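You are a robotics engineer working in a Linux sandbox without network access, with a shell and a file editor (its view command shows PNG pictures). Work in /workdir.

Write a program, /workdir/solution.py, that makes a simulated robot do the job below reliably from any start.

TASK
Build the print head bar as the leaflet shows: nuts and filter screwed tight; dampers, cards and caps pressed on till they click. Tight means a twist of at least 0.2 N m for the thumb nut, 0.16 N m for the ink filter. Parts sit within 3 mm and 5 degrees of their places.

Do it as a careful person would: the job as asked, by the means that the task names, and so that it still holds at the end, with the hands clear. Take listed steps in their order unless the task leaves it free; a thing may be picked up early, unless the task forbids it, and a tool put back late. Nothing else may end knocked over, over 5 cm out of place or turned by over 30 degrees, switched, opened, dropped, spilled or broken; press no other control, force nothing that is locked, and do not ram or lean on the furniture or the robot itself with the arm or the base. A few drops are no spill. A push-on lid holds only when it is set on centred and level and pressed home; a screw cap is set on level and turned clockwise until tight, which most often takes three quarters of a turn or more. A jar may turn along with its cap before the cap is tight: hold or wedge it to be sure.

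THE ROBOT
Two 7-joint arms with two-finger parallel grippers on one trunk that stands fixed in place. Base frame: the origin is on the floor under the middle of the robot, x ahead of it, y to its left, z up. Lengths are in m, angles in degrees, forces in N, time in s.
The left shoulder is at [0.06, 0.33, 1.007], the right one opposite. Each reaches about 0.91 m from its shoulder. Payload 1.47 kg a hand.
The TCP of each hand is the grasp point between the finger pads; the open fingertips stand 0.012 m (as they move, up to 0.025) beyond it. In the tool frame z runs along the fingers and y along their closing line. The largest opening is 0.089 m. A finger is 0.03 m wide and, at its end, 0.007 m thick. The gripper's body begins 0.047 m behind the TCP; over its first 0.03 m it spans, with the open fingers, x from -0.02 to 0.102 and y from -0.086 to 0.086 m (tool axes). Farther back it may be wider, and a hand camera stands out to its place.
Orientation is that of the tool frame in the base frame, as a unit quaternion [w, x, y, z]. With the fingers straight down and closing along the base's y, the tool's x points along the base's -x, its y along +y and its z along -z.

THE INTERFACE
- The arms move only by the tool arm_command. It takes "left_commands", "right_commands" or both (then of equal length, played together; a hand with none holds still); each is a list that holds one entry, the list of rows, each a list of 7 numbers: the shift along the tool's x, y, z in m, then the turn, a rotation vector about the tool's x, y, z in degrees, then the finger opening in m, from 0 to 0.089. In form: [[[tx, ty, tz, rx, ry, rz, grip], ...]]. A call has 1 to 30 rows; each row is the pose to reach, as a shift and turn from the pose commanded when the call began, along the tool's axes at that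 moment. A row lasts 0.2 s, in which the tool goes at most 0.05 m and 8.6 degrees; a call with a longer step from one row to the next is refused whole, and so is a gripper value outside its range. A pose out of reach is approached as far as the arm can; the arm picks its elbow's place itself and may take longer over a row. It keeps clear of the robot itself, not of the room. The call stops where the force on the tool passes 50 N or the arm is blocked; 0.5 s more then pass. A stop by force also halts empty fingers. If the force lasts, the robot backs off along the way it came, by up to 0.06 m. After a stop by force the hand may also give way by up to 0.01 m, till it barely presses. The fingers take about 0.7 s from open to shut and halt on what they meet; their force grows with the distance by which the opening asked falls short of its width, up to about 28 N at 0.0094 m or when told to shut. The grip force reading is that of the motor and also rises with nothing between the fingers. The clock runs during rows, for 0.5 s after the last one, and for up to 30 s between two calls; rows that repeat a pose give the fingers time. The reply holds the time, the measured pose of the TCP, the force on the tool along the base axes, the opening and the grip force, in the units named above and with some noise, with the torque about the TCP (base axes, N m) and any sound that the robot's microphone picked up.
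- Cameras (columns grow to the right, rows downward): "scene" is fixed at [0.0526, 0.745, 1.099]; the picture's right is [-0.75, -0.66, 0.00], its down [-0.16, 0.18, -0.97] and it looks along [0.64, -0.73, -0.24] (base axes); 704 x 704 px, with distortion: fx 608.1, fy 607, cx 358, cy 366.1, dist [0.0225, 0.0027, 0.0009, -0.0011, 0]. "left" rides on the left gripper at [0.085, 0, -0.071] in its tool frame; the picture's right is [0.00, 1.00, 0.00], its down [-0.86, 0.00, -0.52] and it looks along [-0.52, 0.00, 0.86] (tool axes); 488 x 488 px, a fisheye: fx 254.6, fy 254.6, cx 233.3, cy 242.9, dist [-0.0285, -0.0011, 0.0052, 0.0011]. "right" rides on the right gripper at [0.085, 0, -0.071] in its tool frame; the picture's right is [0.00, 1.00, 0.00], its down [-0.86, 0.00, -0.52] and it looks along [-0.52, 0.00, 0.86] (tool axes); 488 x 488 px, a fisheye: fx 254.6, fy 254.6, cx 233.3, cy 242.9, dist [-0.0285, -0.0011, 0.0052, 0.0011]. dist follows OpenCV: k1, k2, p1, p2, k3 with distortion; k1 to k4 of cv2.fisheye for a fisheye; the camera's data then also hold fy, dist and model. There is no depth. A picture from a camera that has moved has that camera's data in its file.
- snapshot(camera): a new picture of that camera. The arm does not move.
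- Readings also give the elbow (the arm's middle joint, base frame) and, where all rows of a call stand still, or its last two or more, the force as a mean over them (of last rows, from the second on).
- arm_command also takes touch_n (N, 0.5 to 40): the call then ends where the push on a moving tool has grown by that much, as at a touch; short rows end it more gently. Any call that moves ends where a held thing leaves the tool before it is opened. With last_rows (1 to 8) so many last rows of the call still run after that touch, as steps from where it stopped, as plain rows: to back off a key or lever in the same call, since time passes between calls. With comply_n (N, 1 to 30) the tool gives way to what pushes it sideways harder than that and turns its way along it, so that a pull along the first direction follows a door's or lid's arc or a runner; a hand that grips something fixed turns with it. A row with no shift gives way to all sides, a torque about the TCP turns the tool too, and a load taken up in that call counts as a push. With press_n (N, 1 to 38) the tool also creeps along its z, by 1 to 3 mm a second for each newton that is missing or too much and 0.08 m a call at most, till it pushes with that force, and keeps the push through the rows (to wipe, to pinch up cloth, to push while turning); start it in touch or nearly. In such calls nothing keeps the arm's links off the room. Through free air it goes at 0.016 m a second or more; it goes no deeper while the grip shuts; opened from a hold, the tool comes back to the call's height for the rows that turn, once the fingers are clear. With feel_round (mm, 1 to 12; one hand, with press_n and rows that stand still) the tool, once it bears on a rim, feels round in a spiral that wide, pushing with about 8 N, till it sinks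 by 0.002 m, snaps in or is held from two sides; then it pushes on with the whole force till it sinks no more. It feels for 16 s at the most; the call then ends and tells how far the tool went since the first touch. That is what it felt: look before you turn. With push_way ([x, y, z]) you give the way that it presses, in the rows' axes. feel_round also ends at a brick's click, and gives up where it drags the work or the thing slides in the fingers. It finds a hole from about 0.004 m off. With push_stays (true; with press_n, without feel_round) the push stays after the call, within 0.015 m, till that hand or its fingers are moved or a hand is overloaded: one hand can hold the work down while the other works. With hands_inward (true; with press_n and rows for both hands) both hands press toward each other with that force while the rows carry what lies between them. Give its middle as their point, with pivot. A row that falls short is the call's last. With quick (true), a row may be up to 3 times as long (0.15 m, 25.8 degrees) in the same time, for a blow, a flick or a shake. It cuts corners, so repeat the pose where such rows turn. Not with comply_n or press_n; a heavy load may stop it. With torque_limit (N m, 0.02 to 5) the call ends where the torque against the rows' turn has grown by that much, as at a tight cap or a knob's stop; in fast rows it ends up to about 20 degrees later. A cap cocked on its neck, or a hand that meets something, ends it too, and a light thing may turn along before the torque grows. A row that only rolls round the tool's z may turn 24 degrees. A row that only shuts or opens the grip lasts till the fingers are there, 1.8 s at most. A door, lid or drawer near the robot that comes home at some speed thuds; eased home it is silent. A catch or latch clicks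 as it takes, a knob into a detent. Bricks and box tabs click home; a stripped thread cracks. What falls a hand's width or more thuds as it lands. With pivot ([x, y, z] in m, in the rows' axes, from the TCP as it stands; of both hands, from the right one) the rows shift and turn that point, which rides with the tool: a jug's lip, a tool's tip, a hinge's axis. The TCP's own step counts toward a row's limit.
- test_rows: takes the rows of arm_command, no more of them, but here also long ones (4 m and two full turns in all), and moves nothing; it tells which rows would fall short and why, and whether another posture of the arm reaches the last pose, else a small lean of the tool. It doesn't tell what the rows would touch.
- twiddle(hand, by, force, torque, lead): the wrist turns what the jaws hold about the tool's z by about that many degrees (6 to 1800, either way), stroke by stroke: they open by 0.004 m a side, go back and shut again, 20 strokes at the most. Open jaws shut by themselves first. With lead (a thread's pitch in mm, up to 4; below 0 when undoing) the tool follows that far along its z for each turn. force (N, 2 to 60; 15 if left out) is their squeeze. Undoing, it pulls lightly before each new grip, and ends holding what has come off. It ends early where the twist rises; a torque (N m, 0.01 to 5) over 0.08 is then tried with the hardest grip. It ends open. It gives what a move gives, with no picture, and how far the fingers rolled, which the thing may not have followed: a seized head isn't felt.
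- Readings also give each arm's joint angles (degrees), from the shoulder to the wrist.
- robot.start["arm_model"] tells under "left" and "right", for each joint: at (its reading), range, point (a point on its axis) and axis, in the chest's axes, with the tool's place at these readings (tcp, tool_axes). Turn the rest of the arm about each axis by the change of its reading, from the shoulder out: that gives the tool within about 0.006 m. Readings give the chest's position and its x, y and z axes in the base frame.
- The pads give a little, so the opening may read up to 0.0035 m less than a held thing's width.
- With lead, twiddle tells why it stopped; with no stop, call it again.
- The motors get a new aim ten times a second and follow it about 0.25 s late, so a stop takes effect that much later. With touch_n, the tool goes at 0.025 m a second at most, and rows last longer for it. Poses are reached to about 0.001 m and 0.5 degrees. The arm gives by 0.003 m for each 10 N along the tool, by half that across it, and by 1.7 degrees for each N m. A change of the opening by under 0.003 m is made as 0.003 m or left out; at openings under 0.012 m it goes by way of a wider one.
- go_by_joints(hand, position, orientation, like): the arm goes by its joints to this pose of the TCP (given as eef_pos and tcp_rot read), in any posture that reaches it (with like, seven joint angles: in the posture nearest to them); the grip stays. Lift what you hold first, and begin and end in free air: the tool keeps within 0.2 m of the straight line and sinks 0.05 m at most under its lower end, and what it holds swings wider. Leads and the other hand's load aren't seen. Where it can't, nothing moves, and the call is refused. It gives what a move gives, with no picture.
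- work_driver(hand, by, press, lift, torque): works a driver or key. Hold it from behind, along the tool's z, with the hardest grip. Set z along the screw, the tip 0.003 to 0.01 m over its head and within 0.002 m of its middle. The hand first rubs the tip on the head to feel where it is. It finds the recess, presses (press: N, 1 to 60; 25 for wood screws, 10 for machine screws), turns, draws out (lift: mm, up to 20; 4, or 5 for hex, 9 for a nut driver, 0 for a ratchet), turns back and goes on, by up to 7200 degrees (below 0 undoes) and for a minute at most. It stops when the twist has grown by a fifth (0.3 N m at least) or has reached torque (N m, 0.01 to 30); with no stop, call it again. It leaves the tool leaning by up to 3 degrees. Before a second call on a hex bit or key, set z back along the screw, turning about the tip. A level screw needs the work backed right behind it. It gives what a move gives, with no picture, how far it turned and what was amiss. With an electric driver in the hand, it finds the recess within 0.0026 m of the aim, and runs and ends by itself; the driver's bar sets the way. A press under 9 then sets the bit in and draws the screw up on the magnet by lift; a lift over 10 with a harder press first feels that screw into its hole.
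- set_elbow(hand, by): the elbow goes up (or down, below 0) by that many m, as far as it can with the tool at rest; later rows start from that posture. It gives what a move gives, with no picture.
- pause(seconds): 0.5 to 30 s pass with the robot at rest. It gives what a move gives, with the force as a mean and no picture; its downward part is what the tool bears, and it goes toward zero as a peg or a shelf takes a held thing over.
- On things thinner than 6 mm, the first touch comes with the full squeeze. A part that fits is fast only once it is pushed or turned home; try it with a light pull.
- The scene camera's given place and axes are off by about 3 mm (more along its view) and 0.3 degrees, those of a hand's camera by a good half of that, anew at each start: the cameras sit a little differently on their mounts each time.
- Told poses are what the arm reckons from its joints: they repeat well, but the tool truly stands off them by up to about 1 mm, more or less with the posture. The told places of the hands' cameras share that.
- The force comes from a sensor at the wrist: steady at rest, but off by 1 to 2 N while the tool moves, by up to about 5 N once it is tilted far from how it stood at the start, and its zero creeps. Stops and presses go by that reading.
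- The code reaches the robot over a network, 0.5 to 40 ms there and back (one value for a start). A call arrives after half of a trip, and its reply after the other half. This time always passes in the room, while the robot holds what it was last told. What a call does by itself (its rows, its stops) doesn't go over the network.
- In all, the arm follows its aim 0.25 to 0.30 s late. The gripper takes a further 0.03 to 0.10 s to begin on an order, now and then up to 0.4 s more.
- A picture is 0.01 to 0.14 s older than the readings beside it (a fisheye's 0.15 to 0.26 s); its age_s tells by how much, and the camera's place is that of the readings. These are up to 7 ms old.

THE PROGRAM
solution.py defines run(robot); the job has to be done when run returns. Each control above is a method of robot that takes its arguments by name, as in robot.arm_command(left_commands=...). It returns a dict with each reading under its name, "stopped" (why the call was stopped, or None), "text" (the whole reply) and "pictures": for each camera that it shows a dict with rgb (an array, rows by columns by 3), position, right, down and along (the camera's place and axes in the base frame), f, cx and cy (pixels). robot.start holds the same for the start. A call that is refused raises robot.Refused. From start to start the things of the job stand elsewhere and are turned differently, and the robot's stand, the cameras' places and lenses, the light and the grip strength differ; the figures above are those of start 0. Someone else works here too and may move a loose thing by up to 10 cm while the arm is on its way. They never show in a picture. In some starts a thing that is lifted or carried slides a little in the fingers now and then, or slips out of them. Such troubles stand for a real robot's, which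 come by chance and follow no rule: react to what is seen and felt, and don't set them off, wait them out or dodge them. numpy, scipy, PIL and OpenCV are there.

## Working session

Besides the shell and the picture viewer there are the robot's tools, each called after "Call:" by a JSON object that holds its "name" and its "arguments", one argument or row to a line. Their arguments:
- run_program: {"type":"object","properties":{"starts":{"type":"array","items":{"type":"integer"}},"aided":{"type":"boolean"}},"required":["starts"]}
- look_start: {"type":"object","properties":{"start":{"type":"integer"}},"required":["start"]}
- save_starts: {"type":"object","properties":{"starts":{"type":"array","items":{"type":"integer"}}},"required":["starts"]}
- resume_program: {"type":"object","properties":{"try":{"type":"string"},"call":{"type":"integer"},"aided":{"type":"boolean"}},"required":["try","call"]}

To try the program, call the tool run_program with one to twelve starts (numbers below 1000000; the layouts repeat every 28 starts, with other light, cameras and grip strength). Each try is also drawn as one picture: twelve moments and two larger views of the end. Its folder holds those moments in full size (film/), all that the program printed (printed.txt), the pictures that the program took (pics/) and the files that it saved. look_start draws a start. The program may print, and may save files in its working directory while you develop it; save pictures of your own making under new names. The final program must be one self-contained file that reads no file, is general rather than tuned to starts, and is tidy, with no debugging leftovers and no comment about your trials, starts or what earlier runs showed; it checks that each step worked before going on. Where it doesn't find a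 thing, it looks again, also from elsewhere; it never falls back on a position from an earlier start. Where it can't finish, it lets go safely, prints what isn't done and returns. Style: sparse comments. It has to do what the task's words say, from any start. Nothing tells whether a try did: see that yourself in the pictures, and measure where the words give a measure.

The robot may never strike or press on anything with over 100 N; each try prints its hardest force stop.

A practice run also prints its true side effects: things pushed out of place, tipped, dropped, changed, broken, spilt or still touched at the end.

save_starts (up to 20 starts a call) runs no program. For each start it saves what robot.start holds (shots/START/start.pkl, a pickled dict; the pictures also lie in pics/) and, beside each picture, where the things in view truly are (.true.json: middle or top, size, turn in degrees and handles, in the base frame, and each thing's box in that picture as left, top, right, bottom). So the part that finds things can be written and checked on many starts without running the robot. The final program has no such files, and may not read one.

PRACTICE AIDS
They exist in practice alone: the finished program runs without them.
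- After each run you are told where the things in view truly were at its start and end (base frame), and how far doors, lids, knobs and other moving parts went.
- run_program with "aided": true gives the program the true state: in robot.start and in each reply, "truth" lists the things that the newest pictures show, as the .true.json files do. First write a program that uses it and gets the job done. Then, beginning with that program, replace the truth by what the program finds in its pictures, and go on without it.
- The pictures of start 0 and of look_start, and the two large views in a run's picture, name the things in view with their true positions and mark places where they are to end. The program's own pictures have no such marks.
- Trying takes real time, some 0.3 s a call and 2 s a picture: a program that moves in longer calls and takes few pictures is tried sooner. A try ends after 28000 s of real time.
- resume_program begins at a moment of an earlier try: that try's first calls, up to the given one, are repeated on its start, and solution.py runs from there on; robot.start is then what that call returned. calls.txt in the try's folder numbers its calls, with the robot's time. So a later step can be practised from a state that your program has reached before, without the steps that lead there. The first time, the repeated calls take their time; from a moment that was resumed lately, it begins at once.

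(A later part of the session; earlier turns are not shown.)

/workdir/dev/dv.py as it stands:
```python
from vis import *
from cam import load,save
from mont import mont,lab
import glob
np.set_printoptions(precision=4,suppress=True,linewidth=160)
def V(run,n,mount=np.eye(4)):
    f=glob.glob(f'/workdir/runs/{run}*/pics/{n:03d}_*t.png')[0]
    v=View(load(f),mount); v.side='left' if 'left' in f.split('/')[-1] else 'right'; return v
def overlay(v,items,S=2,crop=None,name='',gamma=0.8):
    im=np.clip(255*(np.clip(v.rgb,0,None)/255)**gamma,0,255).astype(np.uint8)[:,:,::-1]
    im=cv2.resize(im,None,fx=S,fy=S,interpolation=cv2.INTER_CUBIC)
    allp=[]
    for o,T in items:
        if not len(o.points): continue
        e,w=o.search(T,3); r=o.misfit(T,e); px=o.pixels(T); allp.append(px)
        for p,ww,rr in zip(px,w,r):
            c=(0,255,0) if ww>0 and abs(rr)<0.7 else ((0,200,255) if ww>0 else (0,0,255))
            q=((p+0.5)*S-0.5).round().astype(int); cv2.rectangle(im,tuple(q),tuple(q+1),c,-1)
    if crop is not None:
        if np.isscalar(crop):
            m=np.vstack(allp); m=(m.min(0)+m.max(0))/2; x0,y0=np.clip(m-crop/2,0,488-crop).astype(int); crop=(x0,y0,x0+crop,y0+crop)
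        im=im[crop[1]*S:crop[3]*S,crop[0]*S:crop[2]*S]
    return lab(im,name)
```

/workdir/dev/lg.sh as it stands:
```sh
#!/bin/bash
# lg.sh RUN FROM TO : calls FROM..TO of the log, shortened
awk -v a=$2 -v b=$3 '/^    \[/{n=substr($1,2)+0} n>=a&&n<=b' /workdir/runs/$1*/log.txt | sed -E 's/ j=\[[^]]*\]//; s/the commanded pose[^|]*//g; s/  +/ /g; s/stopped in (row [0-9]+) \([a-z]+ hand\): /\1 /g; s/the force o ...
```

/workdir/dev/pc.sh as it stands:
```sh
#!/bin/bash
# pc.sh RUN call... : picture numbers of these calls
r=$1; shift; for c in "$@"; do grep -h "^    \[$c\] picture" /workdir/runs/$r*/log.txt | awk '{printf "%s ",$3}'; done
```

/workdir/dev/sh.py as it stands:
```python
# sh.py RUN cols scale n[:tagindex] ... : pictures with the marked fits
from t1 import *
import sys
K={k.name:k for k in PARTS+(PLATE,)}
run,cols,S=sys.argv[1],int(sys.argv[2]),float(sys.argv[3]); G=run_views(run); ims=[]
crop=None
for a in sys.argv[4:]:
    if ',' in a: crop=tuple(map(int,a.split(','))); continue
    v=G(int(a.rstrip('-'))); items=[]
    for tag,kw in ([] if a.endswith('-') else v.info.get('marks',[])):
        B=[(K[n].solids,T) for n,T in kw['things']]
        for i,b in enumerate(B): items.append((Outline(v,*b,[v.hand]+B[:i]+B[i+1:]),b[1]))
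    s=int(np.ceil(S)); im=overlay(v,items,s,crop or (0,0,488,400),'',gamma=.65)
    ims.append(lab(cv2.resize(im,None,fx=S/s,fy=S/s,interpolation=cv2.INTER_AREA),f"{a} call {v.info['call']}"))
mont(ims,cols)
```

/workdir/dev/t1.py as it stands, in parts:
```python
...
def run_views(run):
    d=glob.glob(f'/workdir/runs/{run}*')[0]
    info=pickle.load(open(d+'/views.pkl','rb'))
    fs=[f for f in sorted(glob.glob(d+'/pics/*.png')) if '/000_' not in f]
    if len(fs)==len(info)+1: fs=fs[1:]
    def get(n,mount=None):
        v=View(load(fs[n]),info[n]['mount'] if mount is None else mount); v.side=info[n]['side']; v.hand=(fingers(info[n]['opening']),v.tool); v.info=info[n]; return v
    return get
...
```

View /workdir/v/m.png

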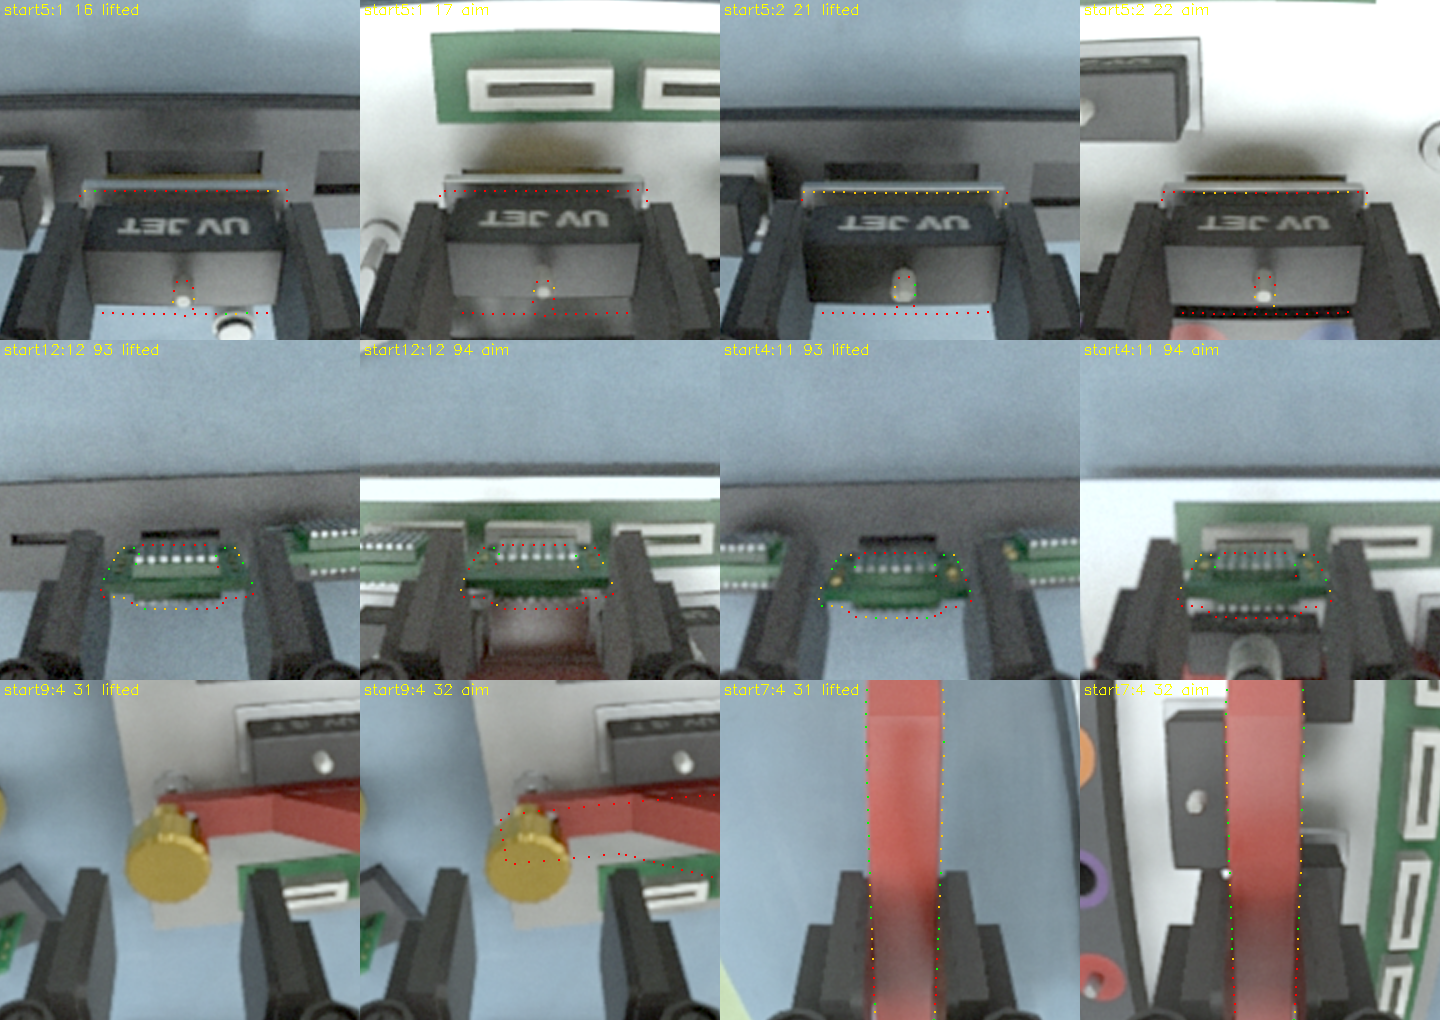

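```bash
cd /workdir/dev; sed -i "s|fs=\[f for f in sorted(glob.glob(d+'/pics/\*.png')) if|fs=[f for f in sorted(glob.glob(d+'/pics/*.png'),key=lambda f:int(f.split('/')[-1].split('_')[0])) if|" t1.py; ./lg.sh 017_start5 163 176 170; ./pc.sh 013_start3 $(seq 112 126); echo; python3 sh.py 017_start5 4 0.8 $(./pc.sh 017_start5 $(seq 169 176) | sed 's/ /- /g'); cp /workdir/v/m.png /workdir/v/a.png; python3 sh.py 013_start3 4 0.8 $(./pc.sh 013_start3 $(seq 112 126) | sed 's/ /- /g'); python3 -c "
import cv2,numpy as np
a=cv2.imread('/workdir/v/a.png');b=cv2.imread('/workdir/v/m.png');w=max(a.shape[1],b.shape[1])
cv2.imwrite('/workdir/v/m.png',np.vstack([np.pad(x,((0,0),(0,w-x.shape[1]),(0,0))) for x in (a,b)]))"
```

```text
 [163] t=294.0 r p=[573.2 -10.3 809.8] F=[-0.3 -0.1 -0.6] M=[0.05, -0.05, 0.0] w=27.1 g=0.1 
 [164] t=296.2 r p=[573.5 -11. 789.5] F=[-0.3 -0.1 -0.4] M=[0.04, -0.04, 0.01] w=27.1 g=0.0 
tool off [-0.34 0.23 -0.65] [-0.2 -0.4 -0.4]
 [165] t=297.4 r p=[573.5 -11. 789.6] F=[-0.4 -0.1 -0.1] M=[0.25, -0.01, 0.05] w=15.1 g=27.2 
 [166] t=299.1 r p=[573.6 -11.1 809. ] F=[-0.3 -0.2 -2.4] M=[0.05, -0.04, 0.0] w=15.1 g=27.7 
 [167] picture 31
 [168] t=300.3 r p=[573.3 -11.6 859.8] F=[-0.3 -0.2 -2.3] M=[0.05, -0.04, 0.01] w=15.1 g=28.3 
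 [169] t=301.8 r p=[690.2 -4.1 860.6] F=[-0.2 0.1 -0.2] M=[0.02, -0.03, 0.01] w=0.0 g=20.4 row 4 the held thing left the tool; 
SETBACK the clamp bridge slipped out of the fingers
SLIP clamp bridge [690.2 -4.1 860.6] yaw -89.7 tilt 10.1
 STATE 169
 [170] picture 32
 [171] t=305.0 r p=[652.8 -3.7 890.6] F=[-0.7 -0.2 -0.2] M=[0.03, -0.09, 0.01] w=88.8 g=0.1 
 [172] picture 33
 [173] t=307.4 r p=[681.4 -20.1 889.2] F=[-0.6 -0.3 -0.4] M=[0.07, -0.1, 0.0] w=88.8 g=0.0 
 [174] picture 34
 [175] t=311.4 r p=[681.6 11.8 890.3] F=[-0.6 -0.5 0.2] M=[0.08, -0.07, 0.05] w=88.8 g=0.0 
 [176] picture 35
 scan: red cap [ 689.6 -139.1] -0 q0.99; ink filter [ 575.9 -214.1] -0 q0.96; red cap [679. 139.7] 0 q0.75; driver card [ 772.5 -187.9] -14 q0.68
==== seat 4 clamp bridge t=311.4
 STATE 176
40 41 42 43 44 
```

View /workdir/v/m.png

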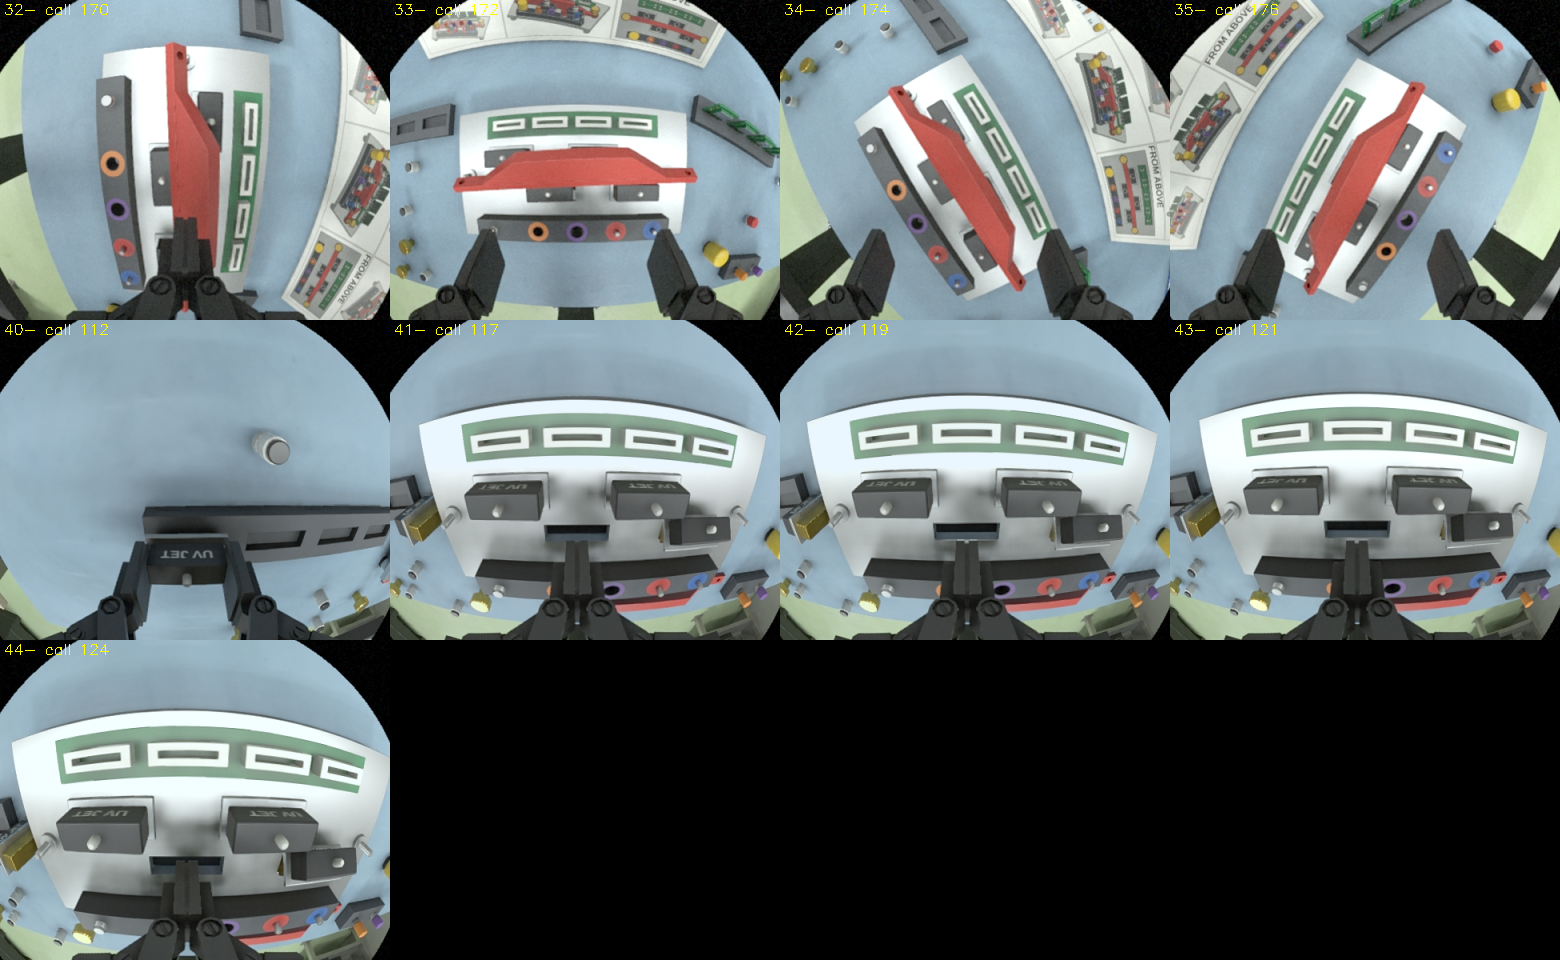

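```bash
cd /workdir; ls; ls dev; wc -l dev/*.py
```

```text
dev
pics
runs
shots
solution.py
start0
v
arm.py
bias.py
build.py
cam.py
devmain.py
devtools.py
dt.py
dv.py
e1.py
e2.py
e3.py
ev.py
evs.py
gp.py
id1.py
id2.pkl
id2.py
id3.py
id4.py
ih.py
job.py
lg.sh
lib0.py
meas.py
mont.py
o1.py
pc.sh
sh.py
sm.py
t1.py
t2.py
t3.py
t4.py
t5.py
vis.py
world.py
  103 dev/arm.py
   17 dev/bias.py
   13 dev/build.py
   44 dev/cam.py
   35 dev/devmain.py
   29 dev/devtools.py
   14 dev/dt.py
   23 dev/dv.py
   46 dev/e1.py
   21 dev/e2.py
   20 dev/e3.py
   26 dev/ev.py
    9 dev/evs.py
   10 dev/gp.py
   24 dev/id1.py
   55 dev/id2.py
   50 dev/id3.py
   65 dev/id4.py
   18 dev/ih.py
  352 dev/job.py
   58 dev/lib0.py
   22 dev/meas.py
   11 dev/mont.py
   14 dev/o1.py
   15 dev/sh.py
   24 dev/sm.py
   22 dev/t1.py
    9 dev/t2.py
   11 dev/t3.py
   19 dev/t4.py
   16 dev/t5.py
  325 dev/vis.py
  201 dev/world.py
 1721 total
```

```bash
cd /workdir/dev; cat vis.py world.py
```

```text
import cv2
import numpy as np
from scipy.spatial import ConvexHull
from scipy.spatial.transform import Rotation

TABLE_Z = 0.74
UP = np.array([0.0, 0.0, 1.0])


# ---------------------------------------------------------------- poses

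def pose(p=(0, 0, 0), rot=None):
    T = np.eye(4)
    T[:3, 3] = p
    if rot is not None:
        T[:3, :3] = rot
    return T


def turn(axis, degrees):
    return Rotation.from_euler(axis, degrees, degrees=True).as_matrix()


def flat(x, y, z, yaw=0.0):
    return pose((x, y, z), turn('z', yaw))


def apply(T, points):
    return np.asarray(points, float) @ T[:3, :3].T + T[:3, 3]


def twist(v):
    """The pose for a shift in m and a rotation vector in radians."""
    return pose(v[:3], Rotation.from_rotvec(v[3:]).as_matrix())


def untwist(T):
    return np.r_[T[:3, 3], Rotation.from_matrix(T[:3, :3]).as_rotvec()]


def unit(v):
    return v / np.maximum(np.linalg.norm(v, axis=-1, keepdims=True), 1e-12)


def yaw_of(T):
    return float(np.degrees(np.arctan2(-T[0, 1], T[1, 1])))


inv = np.linalg.inv


# ---------------------------------------------------------------- shapes (written in mm)

COLOURS = dict(
    table=(110, 140, 158), black=(42, 44, 46), pad=(32, 33, 32), slot=(45, 55, 62), dark=(78, 78, 80),
    steel=(150, 148, 142), white=(185, 185, 178), socket=(225, 225, 212), green=(35, 105, 55),
    card=(22, 70, 38), red=(165, 45, 42), blue=(40, 75, 150), purple=(95, 50, 130),
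    orange=(195, 110, 45), yellow=(185, 155, 35), brass=(130, 112, 42), ochre=(95, 70, 25), rack=(70, 72, 76))


class Solid:
    """A convex body of one colour; `edges` tells whether its outline is used for fitting."""

    def __init__(self, corners, colour, edges=True):
        self.corners = np.asarray(corners, float) / 1000
        self.planes = np.unique(ConvexHull(self.corners).equations.round(7), axis=0)
        self.colour = np.array(COLOURS[colour], float)
        self.edges = edges
        self.middle = self.corners.mean(0)
        self.radius = np.linalg.norm(self.corners - self.middle, axis=1).max()

    def entry(self, origin, rays):
        """How far each ray goes before it enters the solid."""
        out = np.full(len(rays), np.inf)
        to = self.middle - origin
        near = to @ to - (rays @ to) ** 2 < self.radius ** 2
        if near.any():
            slope = rays[near] @ self.planes[:, :3].T
            slope[np.abs(slope) < 1e-9] = 1e-9
            t = -(self.planes[:, :3] @ origin + self.planes[:, 3]) / slope
            first, last = np.where(slope < 0, t, 0).max(1), np.where(slope > 0, t, np.inf).min(1)
            out[near] = np.where((first < last) & (first > 0), first, np.inf)
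        return out


def box(dx, dy, z0, z1, colour, x=0.0, y=0.0, edges=True):
    return Solid([(x + a * dx / 2, y + b * dy / 2, z) for a in (-1, 1) for b in (-1, 1) for z in (z0, z1)],
                 colour, edges)


def drum(rings, colour, x=0.0, y=0.0, edges=True):
    """A round body from (height, diameter) pairs."""
    a = np.arange(24) * np.pi / 12
    return Solid([(x + 0.503 * d * np.cos(t), y + 0.503 * d * np.sin(t), z) for z, d in rings for t in a],
                 colour, edges)


def first_hit(bodies, origin, rays):
    """The solid that each ray meets first (an index into the flat list, -1 for none)."""
    depth, which, k = np.full(len(rays), np.inf), np.full(len(rays), -1), 0
    for solids, T in bodies:
        o, d = (origin - T[:3, 3]) @ T[:3, :3], rays @ T[:3, :3]
        for solid in solids:
            t = solid.entry(o, d)
            which[t < depth] = k
            depth = np.minimum(depth, t)
            k += 1
    return which


# ---------------------------------------------------------------- pictures

MOUNT = pose((0.085, 0, -0.071), np.array([[0, 1, 0], [-0.8565, 0, -0.5162], [-0.5162, 0, 0.8565]]).T)


class View:
    """A picture of a hand camera. `mount` is the camera's true pose in its told pose."""

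    def __init__(self, pic, mount=np.eye(4)):
        self.told = pose(pic['position'], np.array([pic['right'], pic['down'], pic['along']]).T)
        self.tool = self.told @ inv(MOUNT)
        self.focal = np.array([pic['f'], pic['fy']])
        self.centre = np.array([pic['cx'], pic['cy']])
        self.k = pic['dist']
        self.remount(mount)
        self.rgb = np.asarray(pic['rgb'], np.float32)
        self.size = np.array(self.rgb.shape[1::-1])
        self.balance()

    def remount(self, mount):
        self.T = self.told @ mount
        self.origin = self.T[:3, 3]

    def bend(self, angle):
        t = angle * angle
        return 1 + t * (self.k[0] + t * (self.k[1] + t * (self.k[2] + t * self.k[3])))

    def project(self, points):
        q = (points - self.origin) @ self.T[:3, :3]
        r = np.hypot(q[..., 0], q[..., 1]) + 1e-12
        angle = np.arctan2(r, q[..., 2])
        return q[..., :2] * (angle * self.bend(angle) / r)[..., None] * self.focal + self.centre

    def rays(self, pixels):
        q = (np.asarray(pixels, float) - self.centre) / self.focal
        r = np.linalg.norm(q, axis=-1) + 1e-12
        angle = r
        for _ in range(5):
            angle = r / self.bend(angle)
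        return np.concatenate([q * (np.sin(angle) / r)[..., None], np.cos(angle)[..., None]], -1) @ self.T[:3, :3].T

    def on_level(self, pixels, z):
        d = self.rays(pixels)
        return self.origin + d * ((z - self.origin[2]) / np.minimum(d[..., 2], -1e-3))[..., None]

    def shows(self, pixels, margin=6):
        """Inside the lens circle and not behind the gripper's body."""
        u, v = pixels[..., 0], pixels[..., 1]
        return ((u > margin) & (u < self.size[0] - margin) & (v > margin) & (v < 0.78 * self.size[1])
                & (np.linalg.norm(pixels - self.centre, axis=-1) < 0.52 * self.size[0] - margin))

    def sample(self, pixels):
        shape = pixels.shape[:-1]
        at = pixels.reshape(-1, 2).astype(np.float32)
        n = len(at)
        at = np.concatenate([at, np.zeros((-n % 1024, 2), np.float32)]).reshape(-1, 1024, 2)
        out = cv2.remap(self.rgb, at, None, cv2.INTER_LINEAR, borderMode=cv2.BORDER_REPLICATE)
        return out.reshape(-1, 3)[:n].reshape(*shape, 3)

    def balance(self):
        """Scale the colours so that the bench top has its usual one."""
        grid = np.stack(np.meshgrid(*[np.arange(10, s, 8.0) for s in self.size]), -1).reshape(-1, 2)
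        at, seen = self.on_level(grid, TABLE_Z), self.sample(grid)
        top = self.shows(grid) & (np.abs(at[:, 0] - 0.70) < 0.2) & (np.abs(at[:, 1]) < 0.55) & (seen.sum(1) > 150)
        if top.sum() > 30:
            blue = (seen[top, 2] - seen[top, 0]) / seen[top].sum(1)
            bench = seen[top][blue > 0.6 * np.percentile(blue, 90)]
            if len(bench) > 10:
                self.rgb = self.rgb * (COLOURS['table'] / np.median(bench, 0)).astype(np.float32)


class Outline:
    """Points on the visible outlines of a body, each with the colour step expected across it."""

    def __init__(self, view, solids, T, others=(), spacing=3.0):
        self.view = view
        eye = apply(inv(T), view.origin)
        points, tangents, owner = [np.zeros((0, 3))], [np.zeros((0, 3))], []
        self.index = []
        for k, solid in enumerate(solids):
            q = (apply(T, solid.corners) - view.origin)
            ahead = unit(q.mean(0))
            if not solid.edges or (q @ ahead).min() < 0.005:
                continue
            right = unit(np.cross(view.T[:3, 1], ahead))
            plane = q @ np.array([right, np.cross(ahead, right)]).T / (q @ ahead)[:, None]
            ring = ConvexHull(plane).vertices
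            path = solid.corners[np.r_[ring, ring[0]]]
            run = np.r_[0, np.cumsum(np.linalg.norm(np.diff(unit(path - eye), axis=0), axis=1))] * view.focal[0]
            n = max(8, int(run[-1] / spacing))
            at = (np.arange(n) + 0.5) * run[-1] / n
            i = np.searchsorted(run, at) - 1
            share = (at - run[i]) / (run[i + 1] - run[i])
            points.append(path[i] + share[:, None] * (path[i + 1] - path[i]))
            tangents.append(unit(path[i + 1] - path[i]))
            owner += [k] * n
            self.index += [(k, ring[a], ring[(a + 1) % len(ring)], s) for a, s in zip(i, share)]
        points, tangents, owner = np.vstack(points), np.vstack(tangents), np.array(owner, int)
        pixels = view.project(apply(T, points))
        along = unit(view.project(apply(T, points + 1e-4 * tangents)) - pixels)
        normals = along[:, ::-1] * (1, -1)
        bodies = [(solids, T), *others]
        colours = np.array([s.colour for group, _ in bodies for s in group] + [COLOURS['table']])
        hits = first_hit(bodies, view.origin, np.vstack([view.rays(pixels + k * normals) for k in (-1, 1, 2.5)]))
        inner, outer, beyond = hits.reshape(3, -1)
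        a, b = colours[owner], colours[outer]
        # the colour mix that tells the two sides apart best, whatever their shading
        spread = 0.09 * (a[:, :, None] * a[:, None] + b[:, :, None] * b[:, None]) + 80 * np.eye(3)
        mix = np.linalg.solve(spread, (a - b)[..., None])[..., 0]
        keep = (view.shows(pixels) & (inner == owner) & (np.abs(b - colours[beyond]).max(1) < 20)
                & ((mix * (a - b)).sum(1) > 1.5))
        mix[(a.max(1) < 50) & (b.sum(1) > 300)] = -1
        self.points, self.normals, self.owner = points[keep], normals[keep], owner[keep]
        self.mix = mix[keep] / (mix * (a - b))[keep].sum(1, keepdims=True)
        self.index = np.array(self.index).reshape(-1, 4)[keep]

    def pixels(self, T):
        return self.view.project(apply(T, self.points))

    def steps(self, pixels, gap=1.3):
        """The colour step across the outline at these pixels, about 1 where it is as expected."""
        across = self.view.sample(pixels - gap * self.normals) - self.view.sample(pixels + gap * self.normals)
        return (across * self.mix).sum(-1)

    def search(self, T, reach):
        """Where the nearest strong edge lies for each point, and how well it shows."""
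        pixels = self.pixels(T)
        offsets = np.arange(-reach, reach + 0.01, 0.5)
        steps = self.steps(pixels + offsets[:, None, None] * self.normals, 1.0)
        peak = (steps[1:-1] >= steps[:-2]) & (steps[1:-1] > steps[2:])
        rank = np.where(peak, steps[1:-1] * (1 - 0.4 * (offsets[1:-1, None] / reach) ** 2), -1)
        i, n = rank.argmax(0) + 1, np.arange(len(pixels))
        before, top, after = steps[i - 1, n], steps[i, n], steps[i + 1, n]
        shift = offsets[i] + 0.25 * (before - after) / np.minimum(before - 2 * top + after, -1e-6)
        weight = np.where(rank.max(0) > 0.1, np.clip(top / 0.4, 0, 1), 0)
        return pixels + np.where(weight > 0, shift, 0)[:, None] * self.normals, weight

    def misfit(self, T, edges):
        return ((self.pixels(T) - edges) * self.normals).sum(1)


def solve(misfit, weight, x, prior, scale, rounds=4):
    """Robust least squares; `prior` holds each unknown's expected spread about zero."""
    for _ in range(rounds):
        r = misfit(x)
        J = np.stack([(misfit(x + e * 1e-3) - r) / 1e-3 for e in np.diag(prior)], 1)
        w = weight / (1 + (r / scale) ** 2) ** 2 / 1.5 ** 2
        x = x - prior * np.linalg.solve(J.T @ (J * w[:, None]) + np.eye(len(x)), J.T @ (w * r) + x / prior)
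    return x


def fit(view, solids, T, others, spread, pivot=(0, 0, 0), reaches=(5, 3, 2)):
    """Refine a body's pose. `spread`: how far it may be off along (mm) and about (degrees) its axes.
    Gives the pose and the share of its outline that shows."""
    prior = np.r_[np.array(spread[:3]) / 1000, np.radians(spread[3:])] + 1e-7
    before, after = T @ pose(pivot), inv(pose(pivot))
    x = np.zeros(6)
    for reach in reaches:
        outline = Outline(view, solids, T, others)
        if len(outline.points) < 8:
            return T, 0.0
        edges, weight = outline.search(T, reach)
        x = solve(lambda v: outline.misfit(before @ twist(v) @ after, edges), weight, x, prior, reach / 3)
        T = before @ twist(x) @ after
    return T, float(np.mean(np.minimum(2 * weight, 1) * (np.abs(outline.misfit(T, edges)) < 1.5)))


def resembles(seen, colour):
    """Whether pixels have this colour, under any shading."""
    colour = np.asarray(colour, float)
    grey, own_grey = seen.mean(-1), colour.mean(-1)
    tint, own_tint = seen - grey[..., None], colour - own_grey[..., None]
    strength = np.linalg.norm(own_tint, axis=-1)
    along = (tint * unit(own_tint)).sum(-1)
    across = np.linalg.norm(tint - along[..., None] * unit(own_tint), axis=-1)
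    glare = np.clip((seen.max(-1) - 195) / 25, 0, 1)
    hue = (across < 4 + (0.17 + 0.25 * glare) * along) & (along > 0.35 * strength * np.clip(grey / own_grey, 0.5, 1))
    plain = np.linalg.norm(tint - own_tint, axis=-1) < 10 + 0.08 * grey
    return np.where(strength > 25, hue, plain & (grey > 0.5 * own_grey) & (grey < 1.5 * own_grey + 45))


def likeness(view, solids, T, others):
    """The share of a body's area that shows in its own colours."""
    corners = view.project(apply(T, np.vstack([s.corners for s in solids])))
    axes = [np.linspace(lo, hi, 24) for lo, hi in zip(corners.min(0), corners.max(0))]
    grid = np.stack(np.meshgrid(*axes), -1).reshape(-1, 2)
    grid = grid[view.shows(grid)]
    if not len(grid):
        return 0.0
    hit = first_hit([(solids, T), *others], view.origin, view.rays(grid))
    own = np.isin(hit, [k for k, s in enumerate(solids) if s.edges])
    if own.sum() < 10:
        return 0.0
    return float(resembles(view.sample(grid[own]), np.array([s.colour for s in solids])[hit[own]]).mean())


def sweep(view, solids, rest, others, spots, yaws, under=()):
    """For each spot on the bench, the best outline score of a body resting there, and its yaw."""
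    best, best_yaw = np.full(len(spots), -1.0), np.zeros(len(spots))
    tiles = np.floor(spots[:, :2] / 0.04)
    for tile in np.unique(tiles, axis=0):
        here = np.flatnonzero((tiles == tile).all(1))
        middle = spots[here].mean(0)
        gap = np.clip(0.0017 * view.focal[0] / np.linalg.norm(middle - view.origin), 1.3, 4)
        for k, yaw in enumerate(yaws):
            if k % 4 == 0:
                T = flat(*middle, np.mean(yaws[k:k + 4])) @ rest
                outline = Outline(view, solids, T, [(under, T), *others], spacing=2 * gap)
            if len(outline.points) < 10:
                continue
            points = apply(flat(0, 0, 0, yaw) @ rest, outline.points)
            score = np.clip(outline.steps(view.project(points + spots[here, None]), gap), -0.3, 0.8).mean(1)
            better = score > best[here]
            best[here[better]], best_yaw[here[better]] = score[better], yaw
    return best, best_yaw
from vis import *  #local


# ---------------------------------------------------------------- the things of the job (mm, z up from the foot)

DECK, MANIFOLD, SOCKET = 26.5, 48.7, 37.4
PORT_X, SOCKET_X, ROW_X, STUD_Y = -57.8, 52.9, 17.4, 118.0
HEAD_SLOTS = [(ROW_X, -22), (ROW_X, 66), (-ROW_X, -66), (-ROW_X, 22)]
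SOCKET_YS = (66, 22, -22, -66)
PORT_YS = dict(blue=-85, red=-45, purple=-5, orange=35, yellow=85)


def plate_solids():
    solids = [box(25.5, 189, DECK, DECK + 2, 'green', SOCKET_X), box(23.6, 209, DECK, MANIFOLD, 'dark', PORT_X),
              box(147.5, 269.5, DECK - 8, DECK, 'steel', edges=False), box(147.5, 269.5, DECK, DECK + 0.02, 'steel')]
    solids += [box(14.9, 46.7, DECK, DECK + 0.05, 'slot', x, y) for x, y in HEAD_SLOTS]
    for y in SOCKET_YS:
        solids += [box(10.9, 36, DECK + 2, SOCKET, 'socket', SOCKET_X, y),
                   box(3.5, 26.4, SOCKET, SOCKET + 0.05, 'dark', SOCKET_X, y)]
    for colour in ('blue', 'red', 'purple', 'orange'):
        solids.append(drum([(MANIFOLD, 20.8), (MANIFOLD + 0.05, 20.8)], colour, PORT_X, PORT_YS[colour]))
    for colour, size, height, shade in (('blue', 5, 9, 'steel'), ('red', 5, 9, 'steel'), ('yellow', 9, 8, 'steel'),
                                        ('purple', 14, 0.1, 'black'), ('orange', 12, 0.1, 'black')):
        solids.append(drum([(MANIFOLD, size), (MANIFOLD + height, size)], shade, PORT_X, PORT_YS[colour], False))
    for y in (-STUD_Y, STUD_Y):
        solids += [drum([(DECK, 14), (DECK + 3.6, 14)], 'steel', 0, y, False),
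                   drum([(DECK, 5.5), (DECK + 19.5, 5.5)], 'steel', 0, y, False)]
    return solids


def knob(foot, foot_colour, z0, z1, size, bevel, colour, foot_shows=True):
    return [drum([(z0, size - 2.5), (z0 + 1.3, size), (z1 - bevel, size), (z1, size - 2 * bevel)], colour),
            drum([(0, foot), (z0, foot)], foot_colour, edges=foot_shows)]


class Kind:
    """A kind of part. The jaws close along its y, on `width`, with their tips `grip` above its foot.
    `key` is a point of its first solid to look for; `rack` is what it stands in, `lift` above the bench."""

    def __init__(self, name, solids, width, grip, key, yaws=(0,), rack=(), lift=0.0, play=7):
        self.name, self.solids, self.rack, self.yaws = name, solids, list(rack), list(yaws)
        self.width, self.grip, self.lift, self.play = width / 1000, grip / 1000, lift / 1000, play / 1000
        self.key = np.array(key) / 1000
        self.round = len(self.yaws) == 1
        self.corners = np.vstack([s.corners for s in solids])
        self.half = np.abs(self.corners[:, :2]).max(0)
        self.height = self.corners[:, 2].max()


HALF_TURN = range(-90, 90, 5)
PLATE = Kind('base plate', plate_solids(), 0, 0, (SOCKET_X, 0, DECK + 2), range(-30, 30, 2))
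HEAD = Kind('print head', [drum([(37.2, 4.4), (43.7, 4.4), (44.7, 3.4)], 'white'), box(17.4, 45.6, 27, 37.2, 'black'),
                           box(17.4, 45.6, 16.3, 27, 'black', edges=False), box(25.6, 51.8, 16.25, 16.3, 'steel'),
                           box(25.6, 51.8, 12.7, 16.25, 'rack', edges=False), box(13, 45, 0, 12.7, 'ochre', edges=False)],
            46, 24.5, (0, 0, 43), HALF_TURN, [box(40, 80, -6, 8, 'rack', edges=False)], 6, 4)
BRIDGE = Kind('clamp bridge',
              [Solid([(a * x, b * 7.5, z) for a in (-1, 1) for b in (-1, 1) for x, z in ((90, 7), (50, 33.5))], 'red'),
               box(255, 15, 0, 7, 'red')], 15, 24.5, (0, 0, 33), range(-90, 90, 2), play=6)
NUT = Kind('thumb nut', knob(13.4, 'brass', 16, 29.3, 25.0, 1.4, 'brass'), 25, 17, (0, 0, 28))
DAMPER = Kind('ink damper', [drum([(20.6, 13.2), (23.9, 13.2), (24.6, 11.8)], 'black'),
                             drum([(0, 15.9), (20, 15.9), (20.6, 14.7)], 'white')], 16, 8, (0, 0, 24.5))
CARD = Kind('driver card', [box(3.1, 35.8, 8.4, 47.6, 'card'), box(9.2, 22.5, 22, 43, 'card'),
                            box(12.1, 19.7, 24, 42.6, 'steel'), box(1.6, 24, 0, 8.4, 'ochre', edges=False)],
            36.3, 38.5, (0, 0, 47), HALF_TURN, [box(36, 66, -6, 8, 'rack', edges=False)], 6, 2.5)
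BLUE_CAP = Kind('blue cap', knob(14, 'steel', 10, 28, 17.4, 1.7, 'blue', False), 17.5, 13, (0, 0, 26))
RED_CAP = Kind('red cap', knob(14, 'steel', 10, 28, 17.4, 1.7, 'red', False), 17.5, 13, (0, 0, 26))
HOLDER = [drum([(-6, 44), (14, 44)], 'rack', edges=False)]
SENSOR = Kind('level sensor', knob(12, 'steel', 21.2, 40, 16.4, 1.4, 'purple', False), 16.5, 25, (0, 0, 38),
              rack=HOLDER, lift=6)
HEATER = Kind('ink heater', knob(10, 'dark', 21.4, 43.8, 14.6, 1.3, 'orange', False), 15, 26, (0, 0, 42),
              rack=HOLDER, lift=6)
FILTER = Kind('ink filter', knob(23, 'black', 6, 41.3, 29.4, 3.7, 'yellow'), 29.5, 18, (0, 0, 39))
PARTS = HEAD, BRIDGE, NUT, DAMPER, CARD, BLUE_CAP, RED_CAP, SENSOR, HEATER, FILTER


class Thing:
    def __init__(self, kind, T, quality=1.0):
        self.kind, self.T, self.quality = kind, T, quality

    @property
    def at(self):
        return self.T[:3, 3]

    @property
    def body(self):
        return self.kind.solids + self.kind.rack * bool(self.at[2] < TABLE_Z + 0.008), self.T

    def overlaps(self, other):
        return any((np.abs(apply(inv(a.T), b.at)[:2]) < a.kind.half + 0.8 * b.kind.half.min()).all()
                   for a, b in ((self, other), (other, self)))


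class Seat:
    """A part's place on the plate. The part meets the rim `rim` above it and, once it is in, comes to rest `entry`
    above it, from where it is pressed till it clicks or twisted to `torque`."""

    def __init__(self, kind, x, y, z, rim, entry=0.0, clicks=False, torque=0.0):
        self.kind, self.T = kind, flat(x / 1000, y / 1000, z / 1000, 90 * (kind is BRIDGE))
        self.rim, self.entry, self.clicks, self.torque = rim / 1000, entry / 1000, clicks, torque
        self.filled = False


def leaflet():
    """The seats in the order of the leaflet's steps."""
    return ([Seat(HEAD, x, y, DECK - 12.4, 12.4) for x, y in HEAD_SLOTS]
            + [Seat(BRIDGE, 0, 0, DECK + 5.6, 17)]
            + [Seat(NUT, 0, y, DECK + 12.6, 11, 7.3, torque=0.28) for y in (STUD_Y, -STUD_Y)]
            + [Seat(DAMPER, x, y, DECK + 25.7, 6.5, 1.4, True) for x, y in HEAD_SLOTS]
            + [Seat(CARD, SOCKET_X, y, SOCKET - 5.1, 5.8, 1.4, True) for y in SOCKET_YS]
            + [Seat(BLUE_CAP, PORT_X, PORT_YS['blue'], MANIFOLD + 4, 6, 1.7, True),
               Seat(RED_CAP, PORT_X, PORT_YS['red'], MANIFOLD + 4, 6, 1.7, True),
               Seat(SENSOR, PORT_X, PORT_YS['purple'], MANIFOLD - 21, 21),
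               Seat(HEATER, PORT_X, PORT_YS['orange'], MANIFOLD - 21, 21),
               Seat(FILTER, PORT_X, PORT_YS['yellow'], MANIFOLD + 3, 6, 2.4, torque=0.23)])


def fingertip(opening):
    """How far the fingertips stand beyond the TCP."""
    return 0.0248 - 0.056 + np.sqrt(0.056 ** 2 - (opening / 2 - 0.0085) ** 2)


def fingers(opening):
    tip, w, solids = 1000 * fingertip(opening), 500 * opening + 0.05, []
    for s in (1, -1):
        solids += [box(30, 5.8, tip - 42, tip, 'pad', 0, s * (w + 4.36)),
                   box(29.4, 1.46, tip - 41, tip, 'pad', 0, s * (w + 0.73)),
                   box(15.3, 6.55, tip - 42, tip - 10.1, 'pad', 0, s * (w + 10.53)),
                   box(28, 44, tip - 75, tip - 36, 'pad', 0, s * (w + 22), edges=False)]
    return solids


def clearance(tool, opening, bodies):
    """The least distance between the fingers and these bodies, on the way straight down to a pose."""
    tip, w = fingertip(opening), opening / 2
    points = [(x * half, s * (w + y), tip - z)
              for half, ys, zs in ((0.015, (0, 0.0073), (0, 0.005, 0.01, 0.016, 0.023, 0.03, 0.04)),
                                   (0.0077, (0.0138,), (0.01, 0.016, 0.023, 0.03, 0.04)))
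              for x in np.linspace(-1, 1, 9) for y in ys for z in zs for s in (-1, 1)]
    points = np.vstack([apply(tool, points) + UP * h for h in (0, 0.008)])
    least = 0.05
    for solids, T in bodies:
        local, centre = apply(inv(T), points), apply(inv(T), tool[:3, 3])
        for s in solids:
            if np.linalg.norm(centre - s.middle) < s.radius + w + 0.05:
                least = min(least, (local @ s.planes[:, :3].T + s.planes[:, 3]).max(1).min())
    return least


def detect(view, kind, others, plate=None, near=None, within=0.0, most=6):
    """The things of this kind that a picture shows standing on the bench."""
    x, y = np.meshgrid(np.arange(0.46, 0.88, 0.002), np.arange(-0.56, 0.56, 0.002))
    spots = np.stack([x.ravel(), y.ravel(), np.full(x.size, TABLE_Z + kind.lift)], 1)
    if near is not None:
        spots = spots[np.linalg.norm(spots[:, :2] - near[:2], axis=1) < within]
    if plate is not None:
        spots = spots[(np.abs(apply(inv(plate), spots)[:, :2]) > PLATE.half + 0.004).any(1)]
    if len(spots):
        pixels = view.project(spots + kind.key * UP)
        spots = spots[view.shows(pixels) & resembles(view.sample(pixels), kind.solids[0].colour)]
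    if not len(spots):
        return []
    rest = pose(kind.key * (-1, -1, 0))
    score, yaw = sweep(view, kind.solids, rest, others, spots, kind.yaws, kind.rack)
    found = []
    for _ in range(most):
        k = score.argmax()
        if score[k] < 0.2:
            break
        T = flat(*spots[k], yaw[k]) @ rest
        around = [(kind.rack, T), *others]
        T, shown = fit(view, kind.solids, T, around, (3, 3, 0, 0, 0, 0 if kind.round else 5))
        alike = likeness(view, kind.solids, T, around)
        found.append(Thing(kind, T, shown * np.sqrt(alike)))
        found[-1].parts = shown, alike, score[k]  #dev
        score[np.linalg.norm(spots - spots[k], axis=1) < 0.016] = -1
    return found


def calibrate(views, plate):
    """The camera's true mount and the plate's pose, from views that show the plate and the fingers."""
    prior = np.r_[[0.003] * 3, [0.004] * 3, 0.005, 0.005, 0.001, 0.02, [0.0003] * 3 * len(views)]
    x = np.zeros(len(prior))

    def poses(v):
        for view, slack in zip(views, v[10:].reshape(-1, 3)):
            view.remount(twist(v[:6]))
            yield pose(slack) @ plate @ twist(np.r_[v[6:9], 0, 0, v[9]])
            yield view.tool

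    def misfit(v):
        return np.concatenate([o.misfit(T, e) for o, T, e in zip(outlines, poses(v), edges)])

    for reach in (9, 6, 4, 3, 2):
        now = list(poses(x))
        outlines = []
        for view, T in zip(views, now[::2]):
            outlines += [Outline(view, PLATE.solids, T, [view.hand]), Outline(view, *view.hand, [(PLATE.solids, T)])]
        edges, weights = zip(*[o.search(T, reach) for o, T in zip(outlines, now)])
        x = solve(misfit, np.concatenate(weights), x, prior, reach / 3)
    shown = np.mean(np.concatenate(weights) * (np.abs(misfit(x)) < 1))
    return twist(x[:6]), plate @ twist(np.r_[x[6:9], 0, 0, x[9]]), shown
```

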